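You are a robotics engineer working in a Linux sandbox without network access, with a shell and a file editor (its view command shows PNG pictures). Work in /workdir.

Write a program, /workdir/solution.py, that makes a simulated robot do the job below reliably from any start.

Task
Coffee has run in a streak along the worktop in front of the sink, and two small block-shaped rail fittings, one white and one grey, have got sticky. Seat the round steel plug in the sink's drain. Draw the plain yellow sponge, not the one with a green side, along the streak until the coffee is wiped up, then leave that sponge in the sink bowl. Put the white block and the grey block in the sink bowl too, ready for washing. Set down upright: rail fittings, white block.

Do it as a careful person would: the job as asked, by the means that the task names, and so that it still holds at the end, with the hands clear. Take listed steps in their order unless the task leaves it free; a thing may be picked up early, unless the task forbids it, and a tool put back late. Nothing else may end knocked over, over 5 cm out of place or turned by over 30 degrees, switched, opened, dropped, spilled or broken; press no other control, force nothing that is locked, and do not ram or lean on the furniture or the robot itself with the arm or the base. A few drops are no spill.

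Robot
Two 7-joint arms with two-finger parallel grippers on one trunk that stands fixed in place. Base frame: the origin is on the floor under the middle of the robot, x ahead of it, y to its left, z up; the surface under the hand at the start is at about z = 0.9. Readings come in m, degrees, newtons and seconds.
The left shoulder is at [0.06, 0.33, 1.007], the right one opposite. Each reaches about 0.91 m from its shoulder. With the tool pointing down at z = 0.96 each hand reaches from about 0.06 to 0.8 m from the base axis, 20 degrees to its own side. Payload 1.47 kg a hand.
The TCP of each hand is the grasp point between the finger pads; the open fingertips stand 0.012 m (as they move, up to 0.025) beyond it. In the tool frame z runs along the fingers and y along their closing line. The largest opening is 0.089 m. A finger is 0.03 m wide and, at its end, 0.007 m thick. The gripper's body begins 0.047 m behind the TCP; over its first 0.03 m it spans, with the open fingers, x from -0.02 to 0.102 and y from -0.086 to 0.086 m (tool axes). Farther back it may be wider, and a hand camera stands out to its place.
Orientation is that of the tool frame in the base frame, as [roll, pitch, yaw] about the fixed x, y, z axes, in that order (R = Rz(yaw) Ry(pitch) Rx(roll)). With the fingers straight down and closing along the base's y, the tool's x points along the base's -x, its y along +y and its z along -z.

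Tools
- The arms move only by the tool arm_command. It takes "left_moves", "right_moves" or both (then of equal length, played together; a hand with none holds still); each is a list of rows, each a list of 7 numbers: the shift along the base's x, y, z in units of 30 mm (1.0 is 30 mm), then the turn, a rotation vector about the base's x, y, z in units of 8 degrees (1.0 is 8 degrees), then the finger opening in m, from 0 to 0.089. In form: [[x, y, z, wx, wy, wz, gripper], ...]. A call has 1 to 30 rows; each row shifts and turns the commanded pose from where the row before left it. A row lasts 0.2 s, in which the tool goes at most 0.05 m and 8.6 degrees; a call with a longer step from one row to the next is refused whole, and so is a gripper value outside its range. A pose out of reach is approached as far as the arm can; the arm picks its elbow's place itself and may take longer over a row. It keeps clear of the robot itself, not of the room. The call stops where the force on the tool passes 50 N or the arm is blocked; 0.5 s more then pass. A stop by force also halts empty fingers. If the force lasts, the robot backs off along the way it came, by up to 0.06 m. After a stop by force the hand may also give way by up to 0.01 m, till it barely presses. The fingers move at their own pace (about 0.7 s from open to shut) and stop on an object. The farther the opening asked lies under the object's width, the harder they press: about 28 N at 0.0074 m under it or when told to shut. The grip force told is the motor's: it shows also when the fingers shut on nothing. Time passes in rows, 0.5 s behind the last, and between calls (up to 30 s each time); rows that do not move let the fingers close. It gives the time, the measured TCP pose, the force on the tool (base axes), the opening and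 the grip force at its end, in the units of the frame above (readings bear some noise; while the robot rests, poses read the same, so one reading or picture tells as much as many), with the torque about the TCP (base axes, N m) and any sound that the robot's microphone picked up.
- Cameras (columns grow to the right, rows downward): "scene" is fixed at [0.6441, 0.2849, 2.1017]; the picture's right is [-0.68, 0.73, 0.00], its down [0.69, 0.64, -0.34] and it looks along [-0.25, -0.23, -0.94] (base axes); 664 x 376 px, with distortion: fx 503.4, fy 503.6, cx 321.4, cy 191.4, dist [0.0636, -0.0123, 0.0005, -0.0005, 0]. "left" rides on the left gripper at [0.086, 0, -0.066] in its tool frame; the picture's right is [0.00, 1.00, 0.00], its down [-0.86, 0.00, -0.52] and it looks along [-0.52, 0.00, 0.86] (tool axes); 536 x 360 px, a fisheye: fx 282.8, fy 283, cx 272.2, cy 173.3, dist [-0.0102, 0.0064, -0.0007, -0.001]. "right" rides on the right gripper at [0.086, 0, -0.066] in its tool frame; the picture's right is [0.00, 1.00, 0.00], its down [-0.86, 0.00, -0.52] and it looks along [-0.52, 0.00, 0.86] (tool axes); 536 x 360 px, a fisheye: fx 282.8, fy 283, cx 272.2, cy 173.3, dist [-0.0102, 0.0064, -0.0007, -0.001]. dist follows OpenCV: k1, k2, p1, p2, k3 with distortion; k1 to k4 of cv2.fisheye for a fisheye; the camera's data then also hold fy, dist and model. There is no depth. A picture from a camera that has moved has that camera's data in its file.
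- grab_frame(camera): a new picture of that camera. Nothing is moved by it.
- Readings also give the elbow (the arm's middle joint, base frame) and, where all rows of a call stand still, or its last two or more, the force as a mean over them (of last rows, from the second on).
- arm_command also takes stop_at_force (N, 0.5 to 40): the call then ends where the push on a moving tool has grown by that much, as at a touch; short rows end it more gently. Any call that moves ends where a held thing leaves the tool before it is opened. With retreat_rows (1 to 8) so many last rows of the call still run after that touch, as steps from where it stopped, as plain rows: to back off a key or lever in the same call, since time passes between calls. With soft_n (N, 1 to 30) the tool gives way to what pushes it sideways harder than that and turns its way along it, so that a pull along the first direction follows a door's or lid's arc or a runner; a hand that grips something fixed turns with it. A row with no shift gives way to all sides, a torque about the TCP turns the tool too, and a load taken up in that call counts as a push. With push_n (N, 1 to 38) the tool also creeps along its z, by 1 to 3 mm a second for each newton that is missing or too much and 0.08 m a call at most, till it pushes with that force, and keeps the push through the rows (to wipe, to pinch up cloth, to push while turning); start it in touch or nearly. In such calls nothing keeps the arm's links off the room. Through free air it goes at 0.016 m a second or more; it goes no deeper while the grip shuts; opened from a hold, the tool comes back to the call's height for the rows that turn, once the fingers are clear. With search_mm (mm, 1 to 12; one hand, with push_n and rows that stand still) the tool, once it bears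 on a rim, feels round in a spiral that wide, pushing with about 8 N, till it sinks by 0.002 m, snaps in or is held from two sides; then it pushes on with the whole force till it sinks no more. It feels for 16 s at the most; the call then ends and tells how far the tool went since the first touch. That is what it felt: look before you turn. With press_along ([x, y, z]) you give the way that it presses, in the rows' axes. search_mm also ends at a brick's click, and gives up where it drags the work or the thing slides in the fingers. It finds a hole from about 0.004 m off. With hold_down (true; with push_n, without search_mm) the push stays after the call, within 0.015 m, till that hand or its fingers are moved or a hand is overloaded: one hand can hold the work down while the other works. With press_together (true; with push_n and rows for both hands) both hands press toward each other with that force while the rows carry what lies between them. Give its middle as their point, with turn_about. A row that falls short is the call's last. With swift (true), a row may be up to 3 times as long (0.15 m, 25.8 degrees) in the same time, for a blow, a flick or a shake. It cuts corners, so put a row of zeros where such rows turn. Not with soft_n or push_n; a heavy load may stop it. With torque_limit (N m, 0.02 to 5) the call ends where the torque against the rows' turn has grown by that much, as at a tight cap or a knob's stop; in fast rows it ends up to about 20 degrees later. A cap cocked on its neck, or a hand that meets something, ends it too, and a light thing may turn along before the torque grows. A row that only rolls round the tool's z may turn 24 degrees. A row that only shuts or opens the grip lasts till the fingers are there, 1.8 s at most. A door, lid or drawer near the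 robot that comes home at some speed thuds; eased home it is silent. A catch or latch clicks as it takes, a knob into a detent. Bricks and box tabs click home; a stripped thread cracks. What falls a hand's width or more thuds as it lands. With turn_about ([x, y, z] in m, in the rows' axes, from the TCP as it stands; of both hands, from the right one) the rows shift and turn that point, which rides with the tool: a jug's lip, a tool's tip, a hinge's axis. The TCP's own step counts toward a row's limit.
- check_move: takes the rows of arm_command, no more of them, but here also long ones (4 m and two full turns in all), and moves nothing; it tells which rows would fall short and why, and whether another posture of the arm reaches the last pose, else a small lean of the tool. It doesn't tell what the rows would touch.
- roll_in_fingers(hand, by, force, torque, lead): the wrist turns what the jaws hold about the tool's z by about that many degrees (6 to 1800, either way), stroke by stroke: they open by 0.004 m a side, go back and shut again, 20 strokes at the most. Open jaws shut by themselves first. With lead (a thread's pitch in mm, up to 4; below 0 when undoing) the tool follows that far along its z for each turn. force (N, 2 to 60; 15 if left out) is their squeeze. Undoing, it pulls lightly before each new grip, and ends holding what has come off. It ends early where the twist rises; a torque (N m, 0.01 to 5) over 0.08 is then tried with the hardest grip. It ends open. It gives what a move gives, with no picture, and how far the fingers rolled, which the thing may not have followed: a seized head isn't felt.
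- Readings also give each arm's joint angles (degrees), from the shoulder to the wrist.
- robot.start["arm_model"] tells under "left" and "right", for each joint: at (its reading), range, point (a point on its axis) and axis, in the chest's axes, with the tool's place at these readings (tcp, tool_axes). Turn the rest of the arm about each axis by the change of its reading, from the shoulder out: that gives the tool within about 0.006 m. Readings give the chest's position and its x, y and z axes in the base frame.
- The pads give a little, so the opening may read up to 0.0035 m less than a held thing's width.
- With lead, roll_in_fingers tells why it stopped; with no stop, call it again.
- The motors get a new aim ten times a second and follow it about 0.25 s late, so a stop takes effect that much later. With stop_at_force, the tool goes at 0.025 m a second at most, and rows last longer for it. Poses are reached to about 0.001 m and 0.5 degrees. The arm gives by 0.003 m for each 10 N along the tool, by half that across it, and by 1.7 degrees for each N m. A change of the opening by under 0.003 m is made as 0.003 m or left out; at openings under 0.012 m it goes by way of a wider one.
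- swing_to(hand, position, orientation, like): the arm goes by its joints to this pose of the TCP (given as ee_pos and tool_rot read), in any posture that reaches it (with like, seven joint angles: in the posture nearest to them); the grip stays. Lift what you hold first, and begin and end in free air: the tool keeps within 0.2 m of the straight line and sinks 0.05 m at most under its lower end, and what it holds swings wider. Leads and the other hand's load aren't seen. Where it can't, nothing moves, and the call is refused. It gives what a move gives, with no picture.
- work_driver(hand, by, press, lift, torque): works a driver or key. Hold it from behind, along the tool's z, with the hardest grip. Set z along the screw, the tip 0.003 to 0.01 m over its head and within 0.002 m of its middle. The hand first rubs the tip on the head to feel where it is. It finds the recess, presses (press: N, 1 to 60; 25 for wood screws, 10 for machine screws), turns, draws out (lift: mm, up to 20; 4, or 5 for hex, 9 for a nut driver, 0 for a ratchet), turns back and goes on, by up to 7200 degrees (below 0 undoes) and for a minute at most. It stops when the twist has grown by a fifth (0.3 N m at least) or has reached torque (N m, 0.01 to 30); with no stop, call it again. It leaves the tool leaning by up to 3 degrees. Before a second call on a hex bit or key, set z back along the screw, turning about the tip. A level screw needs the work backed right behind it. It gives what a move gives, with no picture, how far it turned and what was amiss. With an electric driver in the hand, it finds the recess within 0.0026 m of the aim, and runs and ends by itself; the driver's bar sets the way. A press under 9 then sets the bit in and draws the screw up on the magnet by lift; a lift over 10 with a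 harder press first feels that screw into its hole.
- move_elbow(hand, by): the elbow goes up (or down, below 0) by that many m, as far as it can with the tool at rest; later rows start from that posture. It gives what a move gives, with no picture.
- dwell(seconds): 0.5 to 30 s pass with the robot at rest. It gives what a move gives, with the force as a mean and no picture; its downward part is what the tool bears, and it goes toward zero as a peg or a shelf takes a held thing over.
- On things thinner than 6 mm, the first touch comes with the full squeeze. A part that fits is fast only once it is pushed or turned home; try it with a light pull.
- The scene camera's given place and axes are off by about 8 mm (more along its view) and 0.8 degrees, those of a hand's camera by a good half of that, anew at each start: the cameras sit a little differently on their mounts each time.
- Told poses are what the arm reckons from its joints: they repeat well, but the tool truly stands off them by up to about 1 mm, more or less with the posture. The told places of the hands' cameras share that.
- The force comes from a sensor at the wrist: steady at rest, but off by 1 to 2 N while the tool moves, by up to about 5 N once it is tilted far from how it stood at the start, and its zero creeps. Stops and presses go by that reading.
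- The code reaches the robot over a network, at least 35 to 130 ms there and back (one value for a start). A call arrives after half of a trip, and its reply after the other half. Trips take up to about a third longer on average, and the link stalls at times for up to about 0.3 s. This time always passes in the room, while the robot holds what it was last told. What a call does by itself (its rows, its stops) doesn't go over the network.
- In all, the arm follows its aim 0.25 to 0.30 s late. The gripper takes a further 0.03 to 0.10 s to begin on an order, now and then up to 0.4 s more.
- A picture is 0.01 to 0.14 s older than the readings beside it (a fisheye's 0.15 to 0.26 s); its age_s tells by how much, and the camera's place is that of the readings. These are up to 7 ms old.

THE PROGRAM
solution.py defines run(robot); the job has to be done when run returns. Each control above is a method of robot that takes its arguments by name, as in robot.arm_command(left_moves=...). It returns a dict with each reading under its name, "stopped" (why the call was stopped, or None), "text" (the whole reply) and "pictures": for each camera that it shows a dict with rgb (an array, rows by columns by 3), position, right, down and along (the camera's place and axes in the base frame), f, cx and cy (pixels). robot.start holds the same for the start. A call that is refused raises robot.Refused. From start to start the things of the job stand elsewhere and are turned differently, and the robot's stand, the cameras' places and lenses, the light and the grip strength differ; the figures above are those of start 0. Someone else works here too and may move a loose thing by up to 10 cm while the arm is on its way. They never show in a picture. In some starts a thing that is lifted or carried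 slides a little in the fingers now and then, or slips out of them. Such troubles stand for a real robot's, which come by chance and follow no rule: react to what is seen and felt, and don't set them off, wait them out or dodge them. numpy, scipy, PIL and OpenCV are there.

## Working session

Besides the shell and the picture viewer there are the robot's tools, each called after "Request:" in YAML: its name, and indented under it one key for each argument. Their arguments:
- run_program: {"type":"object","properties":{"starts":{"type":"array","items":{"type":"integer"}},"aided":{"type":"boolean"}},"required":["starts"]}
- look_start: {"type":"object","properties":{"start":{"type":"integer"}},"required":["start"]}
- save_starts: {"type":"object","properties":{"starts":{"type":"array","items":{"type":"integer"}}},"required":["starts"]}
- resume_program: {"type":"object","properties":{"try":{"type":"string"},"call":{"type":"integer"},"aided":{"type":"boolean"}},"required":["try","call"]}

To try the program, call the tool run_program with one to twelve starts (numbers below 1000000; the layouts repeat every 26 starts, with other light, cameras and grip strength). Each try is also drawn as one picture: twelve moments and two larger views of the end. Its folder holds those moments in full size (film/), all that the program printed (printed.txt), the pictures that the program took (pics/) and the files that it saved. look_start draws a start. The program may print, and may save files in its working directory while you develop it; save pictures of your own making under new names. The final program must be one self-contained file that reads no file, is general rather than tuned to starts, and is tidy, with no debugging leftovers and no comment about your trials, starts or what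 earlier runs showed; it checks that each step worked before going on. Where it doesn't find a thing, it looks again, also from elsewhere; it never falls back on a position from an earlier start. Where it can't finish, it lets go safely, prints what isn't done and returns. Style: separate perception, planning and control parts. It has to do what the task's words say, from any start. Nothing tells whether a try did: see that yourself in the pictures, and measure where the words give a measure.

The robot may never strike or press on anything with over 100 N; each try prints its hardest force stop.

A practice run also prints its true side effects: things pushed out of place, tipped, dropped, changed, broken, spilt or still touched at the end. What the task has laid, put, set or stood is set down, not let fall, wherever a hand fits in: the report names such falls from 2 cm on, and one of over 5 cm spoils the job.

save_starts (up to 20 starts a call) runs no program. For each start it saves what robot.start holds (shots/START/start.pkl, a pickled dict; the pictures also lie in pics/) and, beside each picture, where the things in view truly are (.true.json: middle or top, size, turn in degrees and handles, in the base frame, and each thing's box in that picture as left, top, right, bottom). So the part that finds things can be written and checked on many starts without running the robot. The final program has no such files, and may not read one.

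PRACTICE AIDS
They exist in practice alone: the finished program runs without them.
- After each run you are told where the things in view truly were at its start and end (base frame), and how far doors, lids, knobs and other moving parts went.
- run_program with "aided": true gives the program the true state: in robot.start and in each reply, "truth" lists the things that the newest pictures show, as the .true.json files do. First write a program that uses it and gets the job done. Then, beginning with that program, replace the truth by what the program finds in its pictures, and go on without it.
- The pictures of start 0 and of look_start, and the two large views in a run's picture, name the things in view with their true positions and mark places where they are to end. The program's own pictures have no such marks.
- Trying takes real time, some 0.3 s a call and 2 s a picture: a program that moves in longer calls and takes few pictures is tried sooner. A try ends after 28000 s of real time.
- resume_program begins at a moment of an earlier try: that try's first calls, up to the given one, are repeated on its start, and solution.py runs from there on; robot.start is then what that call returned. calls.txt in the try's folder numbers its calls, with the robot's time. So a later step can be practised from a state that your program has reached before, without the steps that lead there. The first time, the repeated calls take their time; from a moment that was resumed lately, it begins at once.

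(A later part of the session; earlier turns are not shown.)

```bash
cd /workdir; ls -la . src dev; wc -l src/*.py; cat src/a_head.py
```

```text
.:
total 108
drwxr-xr-x  8 agent agent  4096 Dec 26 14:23 .
drwxr-xr-x 22 root  root   4096 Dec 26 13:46 ..
drwxr-xr-x  2 agent agent  4096 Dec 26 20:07 dev
drwxr-xr-x  2 agent agent  4096 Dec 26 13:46 pics
drwxr-xr-x 56 agent agent  4096 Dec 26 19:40 runs
drwxr-xr-x 28 agent agent  4096 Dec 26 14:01 shots
-rw-r--r--  1 agent agent 77273 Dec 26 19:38 solution.py
drwxr-xr-x  2 agent agent  4096 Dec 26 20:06 src
drwxr-xr-x  3 agent agent  4096 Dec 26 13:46 start0

dev:
total 8628
drwxr-xr-x 2 agent agent    4096 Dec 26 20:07 .
drwxr-xr-x 8 agent agent    4096 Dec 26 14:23 ..
-rw-r--r-- 1 agent agent   73297 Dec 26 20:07 _all.py
-rw-r--r-- 1 agent agent    2054 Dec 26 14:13 cal.py
-rw-r--r-- 1 agent agent     942 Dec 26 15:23 core.py
-rw-r--r-- 1 agent agent    3236 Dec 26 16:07 data.py
-rw-r--r-- 1 agent agent     939 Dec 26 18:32 drop.py
-rw-r--r-- 1 agent agent    4794 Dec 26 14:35 e1.py
-rw-r--r-- 1 agent agent    7881 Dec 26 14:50 e2.py
-rw-r--r-- 1 agent agent    5848 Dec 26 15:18 e3.py
-rw-r--r-- 1 agent agent    1897 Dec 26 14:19 kin.py
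-rw-r--r-- 1 agent agent    3386 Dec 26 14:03 lib.py
-rw-r--r-- 1 agent agent     176 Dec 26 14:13 m004.npy
-rw-r--r-- 1 agent agent 1027326 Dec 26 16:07 m1.png
-rw-r--r-- 1 agent agent 3421710 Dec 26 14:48 m2.png
-rw-r--r-- 1 agent agent 3140391 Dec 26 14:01 m3.png
-rw-r--r-- 1 agent agent    1470 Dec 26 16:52 mc.py
-rw-r--r-- 1 agent agent     631 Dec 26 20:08 mc1.txt
-rw-r--r-- 1 agent agent     564 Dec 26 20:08 mc2.txt
-rw-r--r-- 1 agent agent    1366 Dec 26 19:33 mc3.py
-rw-r--r-- 1 agent agent     660 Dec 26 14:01 mont.py
-rw-r--r-- 1 agent agent  986142 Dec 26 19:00 o.png
-rw-r--r-- 1 agent agent    1174 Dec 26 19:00 slip.py
-rw-r--r-- 1 agent agent     548 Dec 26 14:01 summ.py
-rw-r--r-- 1 agent agent     614 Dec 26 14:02 summ2.py
-rw-r--r-- 1 agent agent    1736 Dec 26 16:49 t.py
-rw-r--r-- 1 agent agent    1173 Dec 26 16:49 t10.py
-rw-r--r-- 1 agent agent     435 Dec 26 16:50 t11.py
-rw-r--r-- 1 agent agent    1074 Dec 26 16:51 t12.py
-rw-r--r-- 1 agent agent    1721 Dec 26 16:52 t13.py
-rw-r--r-- 1 agent agent     791 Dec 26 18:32 t14.py
-rw-r--r-- 1 agent agent     606 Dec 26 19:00 t15.py
-rw-r--r-- 1 agent agent     747 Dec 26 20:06 t16.py
-rw-r--r-- 1 agent agent     714 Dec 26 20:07 t17.py
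-rw-r--r-- 1 agent agent     747 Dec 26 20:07 t18.py
-rw-r--r-- 1 agent agent     627 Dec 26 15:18 t2.py
-rw-r--r-- 1 agent agent     697 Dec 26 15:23 t3.py
-rw-r--r-- 1 agent agent     635 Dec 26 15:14 t4.py
-rw-r--r-- 1 agent agent     639 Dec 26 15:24 t5.py
-rw-r--r-- 1 agent agent    1499 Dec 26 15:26 t6.py
-rw-r--r-- 1 agent agent    1171 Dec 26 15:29 t6b.py
-rw-r--r-- 1 agent agent    1215 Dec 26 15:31 t7.py
-rw-r--r-- 1 agent agent    1154 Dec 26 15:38 t8.py
-rw-r--r-- 1 agent agent    1552 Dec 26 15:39 t9.py
-rw-r--r-- 1 agent agent    1057 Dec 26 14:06 viz.py
-rw-r--r-- 1 agent agent    3976 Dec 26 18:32 wrap.py

src:
total 88
drwxr-xr-x 2 agent agent  4096 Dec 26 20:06 .
drwxr-xr-x 8 agent agent  4096 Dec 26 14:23 ..
-rw-r--r-- 1 agent agent  7082 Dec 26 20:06 a_head.py
-rw-r--r-- 1 agent agent 18891 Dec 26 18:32 b_see.py
-rw-r--r-- 1 agent agent 11170 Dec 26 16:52 c_plan.py
-rw-r--r-- 1 agent agent 16361 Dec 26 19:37 d_route.py
-rw-r--r-- 1 agent agent  6619 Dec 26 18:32 e_control.py
-rw-r--r-- 1 agent agent 13174 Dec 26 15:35 f_job.py
  174 src/a_head.py
  382 src/b_see.py
  216 src/c_plan.py
  326 src/d_route.py
  136 src/e_control.py
  299 src/f_job.py
 1533 total
"""Plug the sink, wipe up the coffee, and put the sponge and both rail fittings in the bowl.

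The file has five parts: shapes of the things, perception, planning, control and the job.
Lengths are in metres and angles in degrees, in the robot's base frame. A tool pose is
[x, y, z, yaw, tilt, side]: yaw is not wrapped, so it also tells how the wrist is wound up.
"""
import copy
import itertools
from dataclasses import dataclass, replace

import cv2
import numpy as np
from scipy.ndimage import map_coordinates, minimum_filter1d
from scipy.optimize import least_squares, minimize
from scipy.spatial.transform import Rotation


class Trouble(Exception):
    """A step did not work out."""


class OutOfReach(Trouble):
    """There is no room for the hand round a thing."""


# ======================================================================================
# Shapes of the things
# ======================================================================================

HANDS = ("left", "right")
OPEN, FINGER_HALF_WIDTH = 0.089, 0.015
CAMERA_ON_TOOL = np.array([0.086, 0.0, -0.066])

WORKTOP_Z = 0.900
BOARD_Z = WORKTOP_Z + 0.004             # the steel drainboard lies on the worktop
FLOOR_Z = BOARD_Z - 0.150               # the floor of the bowl

# The sink unit, measured from its drain.
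DRAIN_RADIUS, STRAINER_HEIGHT = 0.035, 0.002
DRAIN_RINGS = ((0.0, 0.004), (0.0115, 0.002), (0.0210, 0.003), (0.0275, 0.002), (0.0350, 0.0015))
BOWL_HALF = np.array([0.170, 0.150])
BOWL_CORNER = 0.050
SINK_LOW, SINK_HIGH = np.array([-0.232, -0.237]), np.array([0.275, 0.645])
WORKTOP_FRONT, UPSTAND, WALL = -0.290, 0.291, 0.305
UPSTAND_HEIGHT = 0.042
TAP = (                                 # tubes: (radius, points as x, y, height over the board)
    (0.026, [(0.221, 0.189, 0.000), (0.221, 0.189, 0.045)]),
    (0.018, [(0.221, 0.189, 0.045), (0.221, 0.189, 0.115)]),
    (0.025, [(0.218, 0.188, 0.036), (0.180, 0.145, 0.097)]),
    (0.010, [(0.178, 0.149, 0.099), (0.114, 0.184, 0.094)]),
    (0.014, [(0.221, 0.189, 0.085), (0.221, 0.189, 0.300), (0.212, 0.181, 0.335),
             (0.190, 0.160, 0.362), (0.160, 0.132, 0.370), (0.128, 0.102, 0.356),
             (0.104, 0.080, 0.323), (0.089, 0.066, 0.273)]),
)

PLUG_RADIUS, PLUG_THICKNESS = 0.0335, 0.004
KNOB_RADIUS, PLUG_HEIGHT = 0.008, 0.017
PLUG, SPONGE, WHITE, GREY = "plug", "yellow sponge", "white block", "grey block"
BLOCKS = (WHITE, GREY)
SIZES = {PLUG: (2 * PLUG_RADIUS, 2 * PLUG_RADIUS, PLUG_HEIGHT), SPONGE: (0.090, 0.056, 0.032),
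         WHITE: (0.056, 0.040, 0.044), GREY: (0.048, 0.040, 0.046)}
SQUASHED_SPONGE = 0.045                 # its width in the fingers
OVERHANG = {WHITE: 0.0025}              # its top plate stands out over its body

COLOURS = {                             # hue, how far it may be off, least saturation
    "red": (355, 18, 0.50), "blue": (230, 20, 0.50), "teal": (186, 16, 0.28),
    "green": (135, 42, 0.13), "yellow": (49, 11, 0.60),
}


@dataclass(frozen=True)
class Standing:
    """A tall loose thing that the arms have to keep away from."""
    profile: list           # rows of (height, half length, half width) of its oval body
    tubes: list = ()        # (radius, points) of parts that stand out
    colour: str = ""
    marks: list = ()        # rows of (x, y, z, radius) of balls that fill its coloured parts


def round_body(*rows):
    return [(height, radius, radius) for height, radius in rows]


BOTTLES = {
    "water bottle": Standing(
        round_body((0, 0.035), (0.185, 0.035), (0.232, 0.017), (0.257, 0.017)),
        colour="blue", marks=[(0, 0, 0.249, 0.016)]),
    "red spray": Standing(
        [(0, 0.046, 0.025), (0.100, 0.046, 0.025), (0.126, 0.040, 0.023), (0.169, 0.016, 0.016),
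         (0.204, 0.016, 0.016)],
        [(0.014, [(-0.032, 0, 0.201), (-0.007, 0, 0.216), (0.046, 0, 0.217)]),
         (0.008, [(0.026, 0, 0.206), (0.039, 0, 0.172)])],
        colour="red",
        marks=[(0.028, 0, 0.030, 0.018), (0.028, 0, 0.095, 0.019), (0.012, 0, 0.140, 0.020),
               (0, 0, 0.180, 0.016), (-0.015, 0, 0.210, 0.014), (0.015, 0, 0.218, 0.012),
               (0.040, 0, 0.219, 0.008), (0.033, 0, 0.188, 0.005)]),
    "white spray": Standing(
        [(0, 0.055, 0.030), (0.115, 0.055, 0.030), (0.145, 0.048, 0.028), (0.195, 0.020, 0.020),
         (0.235, 0.020, 0.020)],
        [(0.020, [(-0.040, 0, 0.245), (0.053, 0, 0.249)]),
         (0.012, [(0.030, 0, 0.238), (0.046, 0, 0.196)])],
        colour="teal",
        marks=[(0.006 + 0.023 * np.cos(angle), 0.026, 0.067 + 0.030 * np.sin(angle), 0.001)
               for angle in np.arange(8) * np.pi / 4]
        + [(-0.025, 0.025, 0.074, 0.004), (-0.005, 0.027, 0.067, 0.004)]),
    "floor cleaner": Standing(
        round_body((0, 0.043), (0.160, 0.043), (0.236, 0.022), (0.266, 0.022)),
        colour="red", marks=[(0, 0, 0.2515, 0.016)]),
    "toilet cleaner": Standing(
        round_body((0, 0.040), (0.165, 0.040), (0.230, 0.020), (0.260, 0.020), (0.292, 0.005)),
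        colour="red", marks=[(0, 0, 0.271, 0.009), (0, 0, 0.287, 0.004)]),
}
TUB, TUB_RIM_RADIUS, TUB_RIM_HEIGHT = "washing tub", 0.109, 0.150
STANDING = {**BOTTLES, TUB: Standing(round_body((0, 0.108), (0.150, 0.115), (0.260, 0.115)))}


@dataclass
class Thing:
    """Where something stands: the middle of its foot, and the heading of its long side."""
    name: str
    foot: np.ndarray
    yaw: float = 0.0
    size: tuple = (0.0, 0.0, 0.0)
    score: float = 0.0

    def points(self, local):
        return np.asarray(local, float) @ turn_z(self.yaw).T + self.foot

    def local(self, points):
        return (points - self.foot) @ turn_z(self.yaw)


def turn_z(degrees):
    return Rotation.from_euler("z", degrees, degrees=True).as_matrix()


def tool_axes(pose):
    """The tool's axes (as columns) for one pose or an array of poses."""
    pose = np.asarray(pose, float)
    angles = pose[..., 3:].reshape(-1, 3) * [1, -1, 1]
    axes = Rotation.from_euler("ZYX", angles, degrees=True).as_matrix() * [-1, 1, -1]
    return axes.reshape(pose.shape[:-1] + (3, 3))


def wrap(angle, period=360.0):
    return (angle + period / 2) % period - period / 2


def length(vectors):
    return np.linalg.norm(vectors, axis=-1)


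def lattice(*axes):
    """Every combination of the given values, one to a row."""
    return np.stack(np.meshgrid(*axes, indexing="ij"), -1).reshape(-1, len(axes)).astype(float)


def circle(count):
    angles = np.linspace(0, 2 * np.pi, count, endpoint=False)
    return np.stack([np.cos(angles), np.sin(angles), np.zeros(count)], 1)


def inside_bowl(offsets):
    """How far points, given from the drain, lie inside the bowl's wall."""
    beyond = np.abs(offsets[..., :2]) - (BOWL_HALF - BOWL_CORNER)
    return BOWL_CORNER - length(np.maximum(beyond, 0)) - np.minimum(beyond.max(-1), 0)


def surface_z(offset):
    """The height of what a thing stands on at this place, given from the drain."""
    if inside_bowl(offset) > 0:
        return FLOOR_Z
    on_board = ((SINK_LOW < offset[:2]) & (offset[:2] < SINK_HIGH)).all()
    return BOARD_Z if on_board else WORKTOP_Z
```

```bash
cd /workdir; cat src/e_control.py
```

```text
# ======================================================================================
# Control
# ======================================================================================

SQUEEZED = {PLUG: 0.008, SPONGE: 0.040, WHITE: 0.025, GREY: 0.025}      # the openings asked for
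WIPING_PUSH = 7.0                       # newtons
LEAST_GRIP = 3.0                        # newtons; fingers that reach their opening read less


class Hand:
    """Moves one arm and keeps track of its readings and of what it holds."""

    def __init__(self, robot, name):
        self.robot, self.name = robot, name
        start = robot.start
        self.arm = Kinematics(start["arm_model"][name], np.array(start["chest position"]),
                              start["chest axes"])
        self.mount = np.zeros(6)        # its camera's mounting error
        self.grip = OPEN
        self.hold = None
        self._note(start, 0.0)

    def _note(self, reply, rough_yaw):
        turn = Rotation.from_euler("xyz", reply[f"{self.name}_tool_rot"], degrees=True)
        angles = Rotation.from_matrix(turn.as_matrix() * [-1, 1, -1]).as_euler("ZYX", degrees=True)
        self.pose = np.array([*reply[f"{self.name}_ee_pos"], rough_yaw + wrap(angles[0] - rough_yaw),
                              -angles[1], angles[2]])
        self.joints = np.radians(reply[f"{self.name}_joint angles"])
        self.opening = reply[f"{self.name}_opening"]
        self.gripping = reply[f"{self.name}_finger_force"] > LEAST_GRIP

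    def _call(self, control, rough_yaw, **arguments):
        try:
            reply = control(**arguments)
        except self.robot.Refused as refusal:
            raise Trouble(f"the robot refused: {refusal}") from refusal
        self._note(reply, rough_yaw)
        if self.hold and not self.gripping:         # a thing that only slid is soon felt again
            self._note(self.robot.dwell(seconds=1.5), rough_yaw)
        if self.hold and not self.gripping:
            name, self.hold = self.hold.thing.name, None
            raise Trouble(f"the {name} slipped out of the fingers")
        return reply["stopped"]

    def balls(self):
        return self.hold.balls if self.hold else gripper_balls(self.opening)

    def step_through(self, poses, **options):
        """Go through these poses, one to a row. Tells why the arm stopped early, if it did."""
        poses = np.vstack([self.pose, poses])
        turns = Rotation.from_matrix(tool_axes(poses))
        rows = np.column_stack([np.diff(poses[:, :3], axis=0) / 0.030,
                                (turns[1:] * turns[:-1].inv()).as_rotvec(degrees=True) / 8,
                                np.full(len(poses) - 1, self.grip)])
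        for first in range(0, len(rows), 30):
            yaws = poses[first:first + 31, 3]
            stopped = self._call(self.robot.arm_command, (yaws.min() + yaws.max()) / 2,
                                 **{f"{self.name}_moves": rows[first:first + 30].tolist()}, **options)
            if stopped:
                return stopped
        return None

    def _arrive(self, goal, stopped):
        if stopped:
            raise Trouble(f"the {self.name} arm was stopped on its way: {stopped}")
        if pose_distance(self.pose, goal) > 0.012:
            raise Trouble(f"the {self.name} arm fell short of its goal")

    def slide_to(self, pose, step=0.010, **options):
        self._arrive(pose, self.step_through(densify([self.pose, pose], step)[1:], **options))

    def feel_toward(self, pose, force, step=0.003):
        """Go slowly toward a pose. Tells whether a touch ended the move."""
        return bool(self.step_through(densify([self.pose, pose], step)[1:], stop_at_force=force))

    def follow(self, route):
        """Go along a planned route, the slower the tighter it is."""
        room = minimum_filter1d(route.clearance, 15, mode="nearest")[1:]
        steps = np.diff(route.poses, axis=0)
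        rows = np.maximum(length(steps * POSE_SCALE) / np.clip(1.3 * room, 0.006, 0.036),
                          np.abs(steps[:, 3:]).sum(1) / 7.5)
        clock = np.concatenate([[0], np.cumsum(rows + 1e-9)])
        ticks = np.linspace(0, clock[-1], int(clock[-1]) + 2)[1:]
        poses = np.column_stack([np.interp(ticks, clock, column) for column in route.poses.T])
        self._arrive(route.poses[-1], self.step_through(poses))

        if opening != self.grip:
            self.grip = float(opening)
            self.step_through([self.pose])

    def view(self, picture):
        view = View(picture, self.name, self.pose, self.balls())
        view.set_mount(self.mount)
        return view

    def look(self):
        self._call(self.robot.dwell, self.pose[3], seconds=0.5)
        return self.view(self.robot.grab_frame(camera=self.name)["pictures"][self.name])

    def take(self, thing, grasp):
        """From the grasp's entry: close on the thing and come back with it, or else without it."""
        try:
            if self.feel_toward(grasp.pose, 5, step=0.006) and length((self.pose - grasp.pose)[:3]) > 0.008:
                raise Trouble(f"the fingers met something on their way round the {thing.name}")
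            self.set_grip(SQUEEZED[thing.name])
            if not self.gripping or not grasp.width - 0.008 < self.opening < grasp.opening - 0.004:
                raise Trouble(f"the fingers got no proper hold of the {thing.name}")
            self.hold = Hold(thing, replace(grasp, pose=self.pose))
            for pose in grasp.way_out:
                self.slide_to(pose)
        finally:
            if not self.hold:
                self.release(grasp.opening, grasp.entry)

    def set_down(self, place):
        """From over the place: lower the load till it stands, let go and draw back."""
        if not self.feel_toward(raised(place.pose, -0.015), 4):
            raise Trouble(f"the {self.hold.thing.name} did not come to stand")
        self.release(place.opening, place.entry)

    def release(self, opening, retreat):
        self.hold = None
        self.set_grip(opening)
        self.slide_to(retreat)

    def wipe(self, start, end):
        """From over the start: bring the sponge down, draw it along with a steady push, lift it."""
        self.slide_to(raised(start, HOVER), step=0.015)
        try:
            if not self.feel_toward(raised(start, -0.012), 3):
                raise Trouble("the sponge did not meet the worktop")
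            self.slide_to(raised(end, self.pose[2] - end[2]), step=0.012, push_n=WIPING_PUSH)
        finally:
            self.slide_to(raised(self.pose, 0.06), step=0.015)
```

```bash
cd /workdir; cat src/f_job.py
```

```text
# ======================================================================================
# The job
# ======================================================================================

@dataclass(frozen=True)
class Area:
    """A part of the kitchen: its corners and the poses to look at it from, given from the drain."""
    low: tuple
    high: tuple
    z: float
    hand: str
    viewpoints: list

    @property
    def region(self):
        return self.low, self.high, self.z


DRAINBOARD = Area((-0.30, 0.10), (0.28, 0.56), BOARD_Z, "left", [
    (-0.08, 0.20, 0.46, 5, 0, 0), (0.04, 0.24, 0.48, 10, 12, 0), (-0.06, 0.22, 0.47, 20, 25, 0),
    (-0.12, 0.42, 0.47, 5, 0, 0), (-0.19, 0.24, 0.42, 5, 0, 0)])
BOTTLE_CORNER = Area((-0.22, 0.18), (0.29, 0.66), BOARD_Z, "left", [
    (-0.02, 0.40, 0.51, 5, 25, 0), (0.07, 0.25, 0.51, 35, 25, 0), (-0.03, 0.04, 0.39, 50, 22, 0)])
WORKTOP = Area((-0.30, -0.62), (0.30, 0.00), WORKTOP_Z, "right", [
    (-0.04, -0.20, 0.40, -25, 10, 0), (-0.09, -0.36, 0.42, -22, 10, 0), (-0.19, -0.14, 0.36, -5, -8, 0)])
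BOWL = Area((-0.19, -0.17), (0.19, 0.17), FLOOR_Z, "left", [
    (-0.07, 0.03, 0.22, 5, 0, 0), (-0.08, -0.04, 0.30, 30, 0, 0), (-0.03, 0.02, 0.28, 70, 5, 0)])
DRAIN_VIEWPOINTS = {
    "left": [(-0.02, 0.04, 0.37, 45, 10, 0), (-0.02, 0, 0.20, 90, 0, 0), (0, 0, 0.11, 0, 20, 0)],
    "right": [(-0.02, -0.02, 0.15, -80, 0, 0), (-0.02, -0.04, 0.22, 0, 15, 0)]}
STAIN_VIEWPOINT = (-0.185, -0.13, 0.326, -5, -15, 0)
MIRROR = {"left": np.ones(6), "right": np.array([1, -1, 1, -1, 1, -1])}
SHIFTS = np.array([(0, 0, 0, 0, 0, 0), (-0.03, -0.03, 0.02, 20, 5, 0), (-0.04, 0.03, 0.03, 40, -8, 0)])
PARKED = {"left": np.array([0.30, 0.40, 1.22, 10, 0, 0]), "right": np.array([0.30, -0.45, 1.17, -25, 0, 0])}
UNSEEN_CORNERS = ((0.13, 0.47, (0.32, 0.36, 0.27)), (0.17, -0.45, (0.26, 0.38, 0.26)))

WIPE = "coffee"
STEPS = {PLUG: "seating the plug in the drain", WIPE: "wiping up the coffee",
         SPONGE: "leaving the sponge in the bowl", WHITE: "standing the white block in the bowl",
         GREY: "standing the grey block in the bowl"}
SEATED_WITHIN = 0.005
MOST_STROKES, MOST_SETBACKS = 6, 10


class Job:
    """Ties seeing, planning and moving together, and knows what is left to do."""

    def __init__(self, robot):
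        self.robot = robot
        self.hands = {name: Hand(robot, name) for name in HANDS}
        self.drain = self.space = self.stain = None
        self.things = {}                # where the things that are not in a hand were last seen
        self.fresh = set()              # those that have been seen since anything happened near them
        self.failed_grasps = []
        self.order, self.done = list(STEPS), set()

    def hand_for(self, name):
        return self.hands["right" if name == SPONGE else "left"]

    def others(self, name=None):
        return [thing for thing in self.things.values() if thing.name != name]

    def planner(self, hand, without=None):
        return Planner(hand.arm, self.space.with_things(self.others(without)))

    # ---- getting about

    def travel(self, hand, goal):
        route = self.planner(hand).route(hand.joints, hand.pose, goal, hand.balls())
        if route is None:
            raise OutOfReach(f"the {hand.name} arm has no free way")
        hand.follow(route)

    def park(self, hand):
        if pose_distance(hand.pose, PARKED[hand.name]) > 0.02:
            self.travel(hand, PARKED[hand.name])

    def make_room_for(self, hand):
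        for other in self.hands.values():
            if other is not hand:
                self.park(other)

    def look_from(self, hand, viewpoints, shift):
        """Pictures from those of the viewpoints that the hand can get to, shifted a little."""
        self.make_room_for(hand)
        views = []
        for viewpoint in viewpoints:
            try:
                self.travel(hand, np.array([*self.drain, 0, 0, 0]) + viewpoint + shift * MIRROR[hand.name])
            except OutOfReach:
                continue
            if not hand.hold:
                hand.set_grip(OPEN)
            views.append(hand.look())
        return views

    # ---- finding things

    def find_sink(self):
        """Find the drain roughly. Gives the pictures that it took."""
        pictures = self.robot.start["pictures"]
        views = [View(pictures["scene"], "scene")]
        views += [hand.view(pictures[hand.name]) for hand in self.hands.values()]
        for turn in (20, 20, 20, None):
            self.drain = find_drain(views)
            if self.drain is not None:
                return views
            if turn:
                for hand, side in zip(self.hands.values(), (1, -1)):
                    hand.slide_to(hand.pose + [-0.02, 0.02 * side, 0.02, turn * side, 0, 0], step=0.012)
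                    views.append(hand.look())
        raise Trouble("the sink's drain is not in sight")

    def get_bearings(self):
        """Find the sink, calibrate the hand cameras on its drain and map the tall things."""
        views = self.find_sink()
        unseen = [Thing("", np.array([*self.drain[:2] + (x, y), WORKTOP_Z]), size=size)
                  for x, y, size in UNSEEN_CORNERS]
        self.space = Workspace(self.drain, []).with_things(unseen)
        viewpoints = {"right": DRAIN_VIEWPOINTS["right"] + WORKTOP.viewpoints,
                      "left": DRAINBOARD.viewpoints + BOTTLE_CORNER.viewpoints + DRAIN_VIEWPOINTS["left"]}
        for shift in SHIFTS:
            for name, poses in viewpoints.items():
                views += self.look_from(self.hands[name], poses, shift)
            self.drain, mounts, sightings = calibrate(views, self.drain)
            own = {name: [view for view in views if view.camera == name] for name in HANDS}
            for name, hand in self.hands.items():
                hand.mount = mounts[name]
                for view in own[name]:
                    view.set_mount(hand.mount)
            standing = [find_tub(own["right"], self.drain, WORKTOP.region)]
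            for name in BOTTLES:
                standing.append(find_bottle(own["left"], name, self.drain, BOTTLE_CORNER.region,
                                            list(filter(None, standing))))
            calibrated = min(sightings.count(name) for name in HANDS) >= 3
            if calibrated and all(standing):
                break
        if not calibrated:
            raise Trouble("the hand cameras do not see the drain")
        self.space = Workspace(self.drain, filter(None, standing))
        self.note(own["left"], [PLUG, *BLOCKS], DRAINBOARD)
        self.note(own["right"], [SPONGE], WORKTOP)

    def note(self, views, names, area):
        """Remember those of the named things that the pictures show in an area."""
        unsought = [thing for thing in self.things.values() if thing.name not in names]
        found = find_things(views, names, self.drain, area.region, unsought) if views else []
        self.things.update({thing.name: thing for thing in found})
        self.fresh = self.fresh - set(names) | {thing.name for thing in found}

    def find(self, name):
        """Look for a thing in all the areas, and again from elsewhere, unless it was just seen."""
        areas = [WORKTOP, BOWL, DRAINBOARD] if name == SPONGE else [DRAINBOARD, BOWL, WORKTOP]
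        for shift, area in itertools.product(SHIFTS, areas):
            if name in self.fresh:
                break
            names = {name} | (set(BLOCKS) - self.done if area is DRAINBOARD else set())
            views = self.look_from(self.hands[area.hand], area.viewpoints, shift)
            self.note(views, sorted(names), area)
        if name not in self.fresh:
            raise Trouble(f"the {name} is not to be found")
        return self.things[name]

    def look_for_stain(self, brownness):
        """The stained points of the worktop, from the first viewpoint that shows it."""
        hand = self.hands["right"]
        for shift in SHIFTS:
            for view in self.look_from(hand, [STAIN_VIEWPOINT], shift):
                stain = find_stain(view, self.drain, brownness)
                if stain is not None:
                    return stain
        raise Trouble("the worktop before the sink is not in sight")

    # ---- handling things

    def pick_up(self, name):
        hand, doubted = self.hand_for(name), None
        for _ in range(4):
            thing = self.find(name)
            self.make_room_for(hand)
            plan = plan_pick(self.planner(hand, name), hand.joints, hand.pose, thing,
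                             self.others(name), self.failed_grasps)
            self.fresh.discard(name)
            if plan is None:
                raise OutOfReach(f"there is no room for the hand round the {name}")
            grasp, route = plan
            hand.set_grip(grasp.opening)
            hand.follow(route)
            if still_there(hand.look(), thing) or (doubted and length(doubted.foot - thing.foot) < 0.004):
                self.failed_grasps.append(grasp.pose)
                hand.take(thing, grasp)
                self.failed_grasps.pop()
                del self.things[name]
                return
            doubted = thing
        raise Trouble(f"the {name} does not stay in its place")

    def put_in_bowl(self, hand):
        hold = hand.hold
        self.make_room_for(hand)
        plan = plan_put(self.planner(hand), hand.joints, hand.pose, hold, self.others())
        if plan is None:
            raise Trouble(f"there is no room in the bowl for the {hold.thing.name}")
        place, route = plan
        hand.follow(route)
        hand.set_down(place)
        self.things[hold.thing.name] = hold.thing_at(place.pose)

    def check_bowl(self, name, hand):
        """See that this thing, and all that went into the bowl before it, stand as they should."""
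        names, views = sorted(self.done - {WIPE} | {name}), [hand.look()]
        for shift in SHIFTS:
            views += self.look_from(hand, BOWL.viewpoints * MIRROR[hand.name], shift)
            self.note(views, names, BOWL)
            if self.fresh.issuperset(names):
                break
        amiss = set(names) - self.fresh
        if length(self.things[PLUG].foot - self.drain) > SEATED_WITHIN:
            amiss.add(PLUG)
        self.done = (self.done | {name}) - amiss
        self.fresh = self.fresh - set(BLOCKS)
        if amiss:
            raise Trouble(f"not in its place in the bowl: {', '.join(sorted(amiss))}")

    def bring(self, name):
        hand = self.hand_for(name)
        if not hand.hold:
            self.pick_up(name)
        self.put_in_bowl(hand)
        self.check_bowl(name, hand)

    def wipe_up(self):
        """Wipe till the worktop looks clean after two strokes in a row."""
        hand = self.hand_for(SPONGE)
        if self.stain is None:
            stain = self.look_for_stain(COFFEE)
            if not len(stain):
                raise Trouble("there is no coffee in sight")
            self.stain = stain
        if not hand.hold:
            self.pick_up(SPONGE)
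        clean_looks = 0
        for stroke in range(MOST_STROKES):
            start, end = wiping_stroke(hand.hold, self.drain, self.stain, 0.002 + 0.003 * (stroke % 2))
            self.travel(hand, raised(start, 0.08))
            hand.wipe(start, end)
            clean_looks = 0 if len(self.look_for_stain(COFFEE_FILM)) else clean_looks + 1
            if clean_looks == 2:
                break
        if not clean_looks and len(self.look_for_stain(COFFEE)):
            self.put_in_bowl(hand)
            raise Trouble("coffee is left on the worktop")
        self.done.add(WIPE)

    # ---- the whole

    def left_to_do(self):
        return [step for step in self.order if step not in self.done]

    def work(self):
        self.get_bearings()
        setbacks = 0
        while self.left_to_do():
            step = self.left_to_do()[0]
            try:
                self.wipe_up() if step == WIPE else self.bring(step)
            except Trouble as trouble:
                print(f"Setback in {STEPS[step]}: {trouble}")
                setbacks += 1
                if setbacks == MOST_SETBACKS:
                    raise
                if isinstance(trouble, OutOfReach) and step in BLOCKS and not self.hand_for(step).hold:
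                    self.order.append(self.order.pop(self.order.index(step)))

    def withdraw(self):
        """Set down whatever is still held, and take the hands away."""
        for hand in self.hands.values():
            try:
                if hand.hold:
                    opening, above = hand.hold.grasp.opening, hand.pose
                    if hand.feel_toward(raised(above, FLOOR_Z - above[2]), 4, step=0.005):
                        hand.release(opening, above)
                if self.space:
                    self.park(hand)
            except Trouble as trouble:
                print(f"The {hand.name} hand is not clear: {trouble}")


def run(robot):
    job = Job(robot)
    try:
        job.work()
    except Trouble as trouble:
        print(f"Stopped: {trouble}")
    job.withdraw()
    for step in job.left_to_do():
        print(f"Not done: {STEPS[step]}")
```

```bash
cd /workdir; cat src/c_plan.py
```

```text
# ======================================================================================
# Planning
# ======================================================================================

class Kinematics:
    """One arm, for many postures at once (joint angles in radians)."""

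    def __init__(self, model, chest, chest_axes):
        to_base = np.asarray(chest_axes, float)
        self.rest = np.radians(model["at"])
        self.limits = np.radians(model["range"])
        self.points = np.asarray(model["point"]) @ to_base + chest
        self.axes = np.asarray(model["axis"]) @ to_base
        self.axes /= length(self.axes)[:, None]
        self.tcp = np.asarray(model["tcp"]) @ to_base + chest
        self.tool = Rotation.from_matrix((np.asarray(model["tool_axes"]) @ to_base).T).as_matrix()
        self.skews = [np.cross(np.eye(3), axis) for axis in self.axes]
        self.link_balls = self._link_balls()

    def _link_balls(self):
        """Balls round the links at rest, as rows of (last joint before it, x, y, z, radius)."""
        shoulder, elbow, wrist, flange = self.points[[1, 3, 5, 6]]
        back = self.axes[4] * np.sign(self.axes[4] @ (elbow - wrist))
        up = -self.tool[:, 2]
        head = flange + up * ((wrist - flange) @ up)
        aside = self.axes[5] * np.sign(self.axes[5, 1] * shoulder[1])
        balls = [(2, shoulder + (elbow - shoulder) * t, 0.075) for t in (0.5, 0.75, 1.0)]
        balls += [(2, elbow + aside * 0.05, 0.065)]
        balls += [(3, wrist + back * 0.33, 0.065), (3, wrist + back * 0.27, 0.055)]
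        balls += [(4, wrist + back * t, 0.046) for t in (0.21, 0.17, 0.13)]
        balls += [(4, wrist + back * t + aside * s, 0.040) for t, s in
                  ((0.17, 0.035), (0.13, 0.060), (0.09, 0.068), (0.045, 0.065), (0.0, 0.060))]
        balls += [(5, wrist + (head - wrist) * t, 0.045) for t in (0.0, 0.33, 0.67)]
        return np.array([(joint, *centre, radius) for joint, centre, radius in balls])

    def frames(self, joints):
        """The turn and shift of every link from where it is at rest."""
        change = joints - self.rest
        turn, shift = np.eye(3), np.zeros(3)
        turns, shifts = [], []
        for i, skew in enumerate(self.skews):
            angle = change[..., i, None, None]
            own = np.eye(3) + np.sin(angle) * skew + (1 - np.cos(angle)) * (skew @ skew)
            shift = shift + (turn @ (self.points[i] - own @ self.points[i])[..., None])[..., 0]
            turn = turn @ own
            turns.append(turn)
            shifts.append(shift)
        return np.stack(turns, -3), np.stack(shifts, -2)

    def balls(self, joints):
        turns, shifts = self.frames(joints)
        link = self.link_balls[:, 0].astype(int)
        centres = (turns[..., link, :, :] @ self.link_balls[:, 1:4, None])[..., 0]
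        return centres + shifts[..., link, :], self.link_balls[:, 4]

    def follow(self, joints, paths):
        """The postures along paths of poses, by least joint motion as the robot takes them.

        Also gives how far the tool falls short at each pose."""
        aims = tool_axes(paths)
        joints = np.broadcast_to(joints, (len(paths), 7))
        postures, misses = [], []
        for step in range(paths.shape[1]):
            for _ in range(2):
                turns, shifts = self.frames(joints)
                tcp = turns[:, 6] @ self.tcp + shifts[:, 6]
                tool = turns[:, 6] @ self.tool
                pivots = (turns @ self.points[..., None])[..., 0] + shifts
                axes = (turns @ self.axes[..., None])[..., 0]
                rates = np.concatenate([np.cross(axes, tcp[:, None] - pivots), 0.2 * axes], -1)
                twist = np.cross(tool, aims[:, step], axis=1).sum(-1) / 2
                error = np.concatenate([paths[:, step, :3] - tcp, 0.2 * twist], -1)
                normal = rates.transpose(0, 2, 1) @ rates + 1e-4 * np.eye(6)
                change = (rates @ np.linalg.solve(normal, error[..., None]))[..., 0]
                joints = joints + np.clip(change, -0.3, 0.3)
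            postures.append(joints)
            misses.append(length(error))
        return np.stack(postures, 1), np.stack(misses, 1)

    def room_in_joints(self, joints):
        """The least distance of any joint from its stop or from a stretched elbow, in degrees."""
        room = np.minimum(joints - self.limits[:, 0], self.limits[:, 1] - joints).min(-1)
        return np.degrees(np.minimum(room, joints[..., 3] - np.radians(22)))


def fingertip_reach(opening):
    """How far the fingertips stand beyond the TCP: they swing on links of 55 mm."""
    return np.sqrt(0.055 ** 2 - (opening / 2 - 0.009) ** 2) - 0.030


def gripper_balls(opening):
    """Balls round the gripper, as rows of (x, y, z, radius) in the tool frame."""
    tip, pad = fingertip_reach(opening), opening / 2
    knee = [np.interp(opening, [0, 0.04, OPEN], values)
            for values in ([0.045, 0.062, 0.078], [-0.042, -0.049, -0.068])]
    root = np.array([pad + 0.008, tip - 0.040])
    finger = [(x, pad + 0.0035, tip - 0.004, 0.0045) for x in (-0.012, -0.004, 0.004, 0.012)]
    finger += [(x, pad + 0.007, tip - z, 0.0075)
               for x in (-0.010, 0, 0.010) for z in (0.015, 0.026, 0.037)]
    finger += [(x, *(root + (knee - root) * 0.3), 0.008) for x in (-0.007, 0.007)]
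    finger += [(x, *(root + (knee - root) * t), 0.009) for x in (-0.005, 0.005) for t in (0.55, 0.8, 1)]
    finger += [(x, pad + 0.005, tip - 0.055, 0.008) for x in (-0.009, 0.009)]
    finger += [(0, (knee[0] + 0.047) / 2, knee[1] - 0.009, 0.009)]
    balls = finger + [(x, -y, z, r) for x, y, z, r in finger]
    balls += [(x, y, -0.057, 0.012) for x in (-0.012, 0.012) for y in np.linspace(-0.042, 0.042, 6)]
    balls += [(0, y * (0.054 - r), z, r) for y in (-1, 0, 1)
              for z, r in ((-0.075, 0.027), (-0.095, 0.031), (-0.115, 0.034), (-0.135, 0.037))]
    balls += [(0, 0, z, 0.041) for z in (-0.160, -0.185, -0.210, -0.235, -0.258)]
    balls += [(0, y, -0.165, 0.013) for y in (-0.045, 0.045)]
    balls += [(-0.047, y, z, 0.014) for y in (-0.007, 0.007) for z in (-0.088, -0.110)]
    balls += [(0.094, 0, -0.080, 0.021)]
    balls += [(0.080 - 0.040 * t, 0, -0.093 - 0.026 * t, 0.009) for t in (0, 0.33, 0.67, 1)]
    return np.array(balls)


def load_balls(thing, pose):
    """Balls round a box-shaped thing that the tool holds at this pose, in the tool frame."""
    size = np.array(thing.size)
    radius = min(0.008, size[2] / 2)
    spans = [np.linspace(radius, s - radius, int(s / 0.02) + 2) for s in size]
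    centres = thing.points(lattice(*spans) - size * [0.5, 0.5, 0])
    return np.column_stack([(centres - pose[:3]) @ tool_axes(pose), np.full(len(centres), radius)])


def tube_distance(points, start, end, radius):
    """The distance to a round rod, made a little longer so that bends have no gaps."""
    span = length(end - start)
    offsets = points - (start + end) / 2
    along = offsets @ (end - start) / span
    across = length(offsets - along[..., None] * (end - start) / span)
    return joined_distance(across - radius, np.abs(along) - span / 2 - 0.25 * radius)


def body_distance(local, profile):
    """The distance to an upright body of oval sections."""
    height, half_length, half_width = profile.T
    long, wide = (np.interp(local[..., 2], height, half) for half in (half_length, half_width))
    slope = np.interp(local[..., 2], (height[1:] + height[:-1]) / 2,
                      np.diff(half_length) / np.diff(height))
    beyond = np.maximum(np.abs(local[..., 0]) - (long - wide), 0)
    sideways = (np.hypot(beyond, local[..., 1]) - wide) / np.hypot(1, slope)
    return joined_distance(sideways, local[..., 2] - height[-1])


def joined_distance(first, second):
    """The distance to what lies behind two surfaces that meet at a right angle."""
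    outside = np.hypot(np.maximum(first, 0), np.maximum(second, 0))
    return outside + np.minimum(np.maximum(first, second), 0)


class Workspace:
    """A grid of the distance to the nearest obstacle, round the sink."""
    CELL, FAR = 0.005, 0.11

    def __init__(self, drain, standing):
        self.drain = drain
        self.low = np.array([drain[0] - 0.44, drain[1] - 0.66, FLOOR_Z - 0.02])
        shape = (np.array([0.80, 1.40, 0.66]) / self.CELL).astype(int)
        self.ticks = [low + self.CELL * np.arange(n) for low, n in zip(self.low, shape)]
        x, y, z = (t.astype(np.float32) for t in np.meshgrid(*self.ticks, indexing="ij", sparse=True))
        x, y = x - np.float32(drain[0]), y - np.float32(drain[1])
        hollow = np.maximum(inside_bowl(np.stack(np.broadcast_arrays(x, y), -1)), WORKTOP_FRONT - x)
        self.grid = joined_distance(hollow.astype(np.float32), z - BOARD_Z)
        upstand = joined_distance(UPSTAND - x, z - (WORKTOP_Z + UPSTAND_HEIGHT))
        for distance in (z - FLOOR_Z, WALL - x, upstand, self.FAR):
            np.minimum(self.grid, distance, out=self.grid)
        for radius, points in TAP:
            self.add_tube(radius, np.array(points) + [drain[0], drain[1], BOARD_Z])
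        for thing in standing:
            self.add_standing(thing)

    def _add(self, low, high, distance):
        window = tuple(slice(*np.searchsorted(t, [a - self.FAR, b + self.FAR]))
                       for t, a, b in zip(self.ticks, low, high))
        points = np.stack(np.meshgrid(*(t[w] for t, w in zip(self.ticks, window)), indexing="ij"), -1)
        self.grid[window] = np.minimum(self.grid[window], distance(points))

    def add_tube(self, radius, points):
        for start, end in zip(points, points[1:]):
            self._add(np.minimum(start, end) - radius, np.maximum(start, end) + radius,
                      lambda p: tube_distance(p, start, end, radius))

    def add_standing(self, thing):
        shape = STANDING[thing.name]
        profile = np.array(shape.profile)
        reach, top = profile[:, 1].max(), profile[-1, 0]
        self._add(thing.foot - [reach, reach, 0], thing.foot + [reach, reach, top],
                  lambda p: body_distance(thing.local(p), profile))
        for radius, points in shape.tubes:
            self.add_tube(radius, thing.points(points))

    def add_box(self, thing):
        half = np.array(thing.size) / 2

        def distance(points):
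            beyond = np.abs(thing.local(points) - [0, 0, half[2]]) - half
            return length(np.maximum(beyond, 0)) + np.minimum(beyond.max(-1), 0)
        self._add(thing.foot - length(half), thing.foot + 2 * length(half), distance)

    def with_things(self, things):
        """A copy in which these small things are obstacles, too."""
        other = copy.copy(self)
        other.grid = self.grid.copy()
        for thing in things:
            other.add_box(thing)
        return other

    def distance(self, points):
        cells = np.moveaxis((points - self.low) / self.CELL, -1, 0)
        return map_coordinates(self.grid, cells, order=1, mode="nearest")

    def tool_clearance(self, poses, balls):
        centres = balls[:, :3] @ np.swapaxes(tool_axes(poses), -1, -2) + poses[..., None, :3]
        return (self.distance(centres) - balls[:, 3]).min(-1)
```

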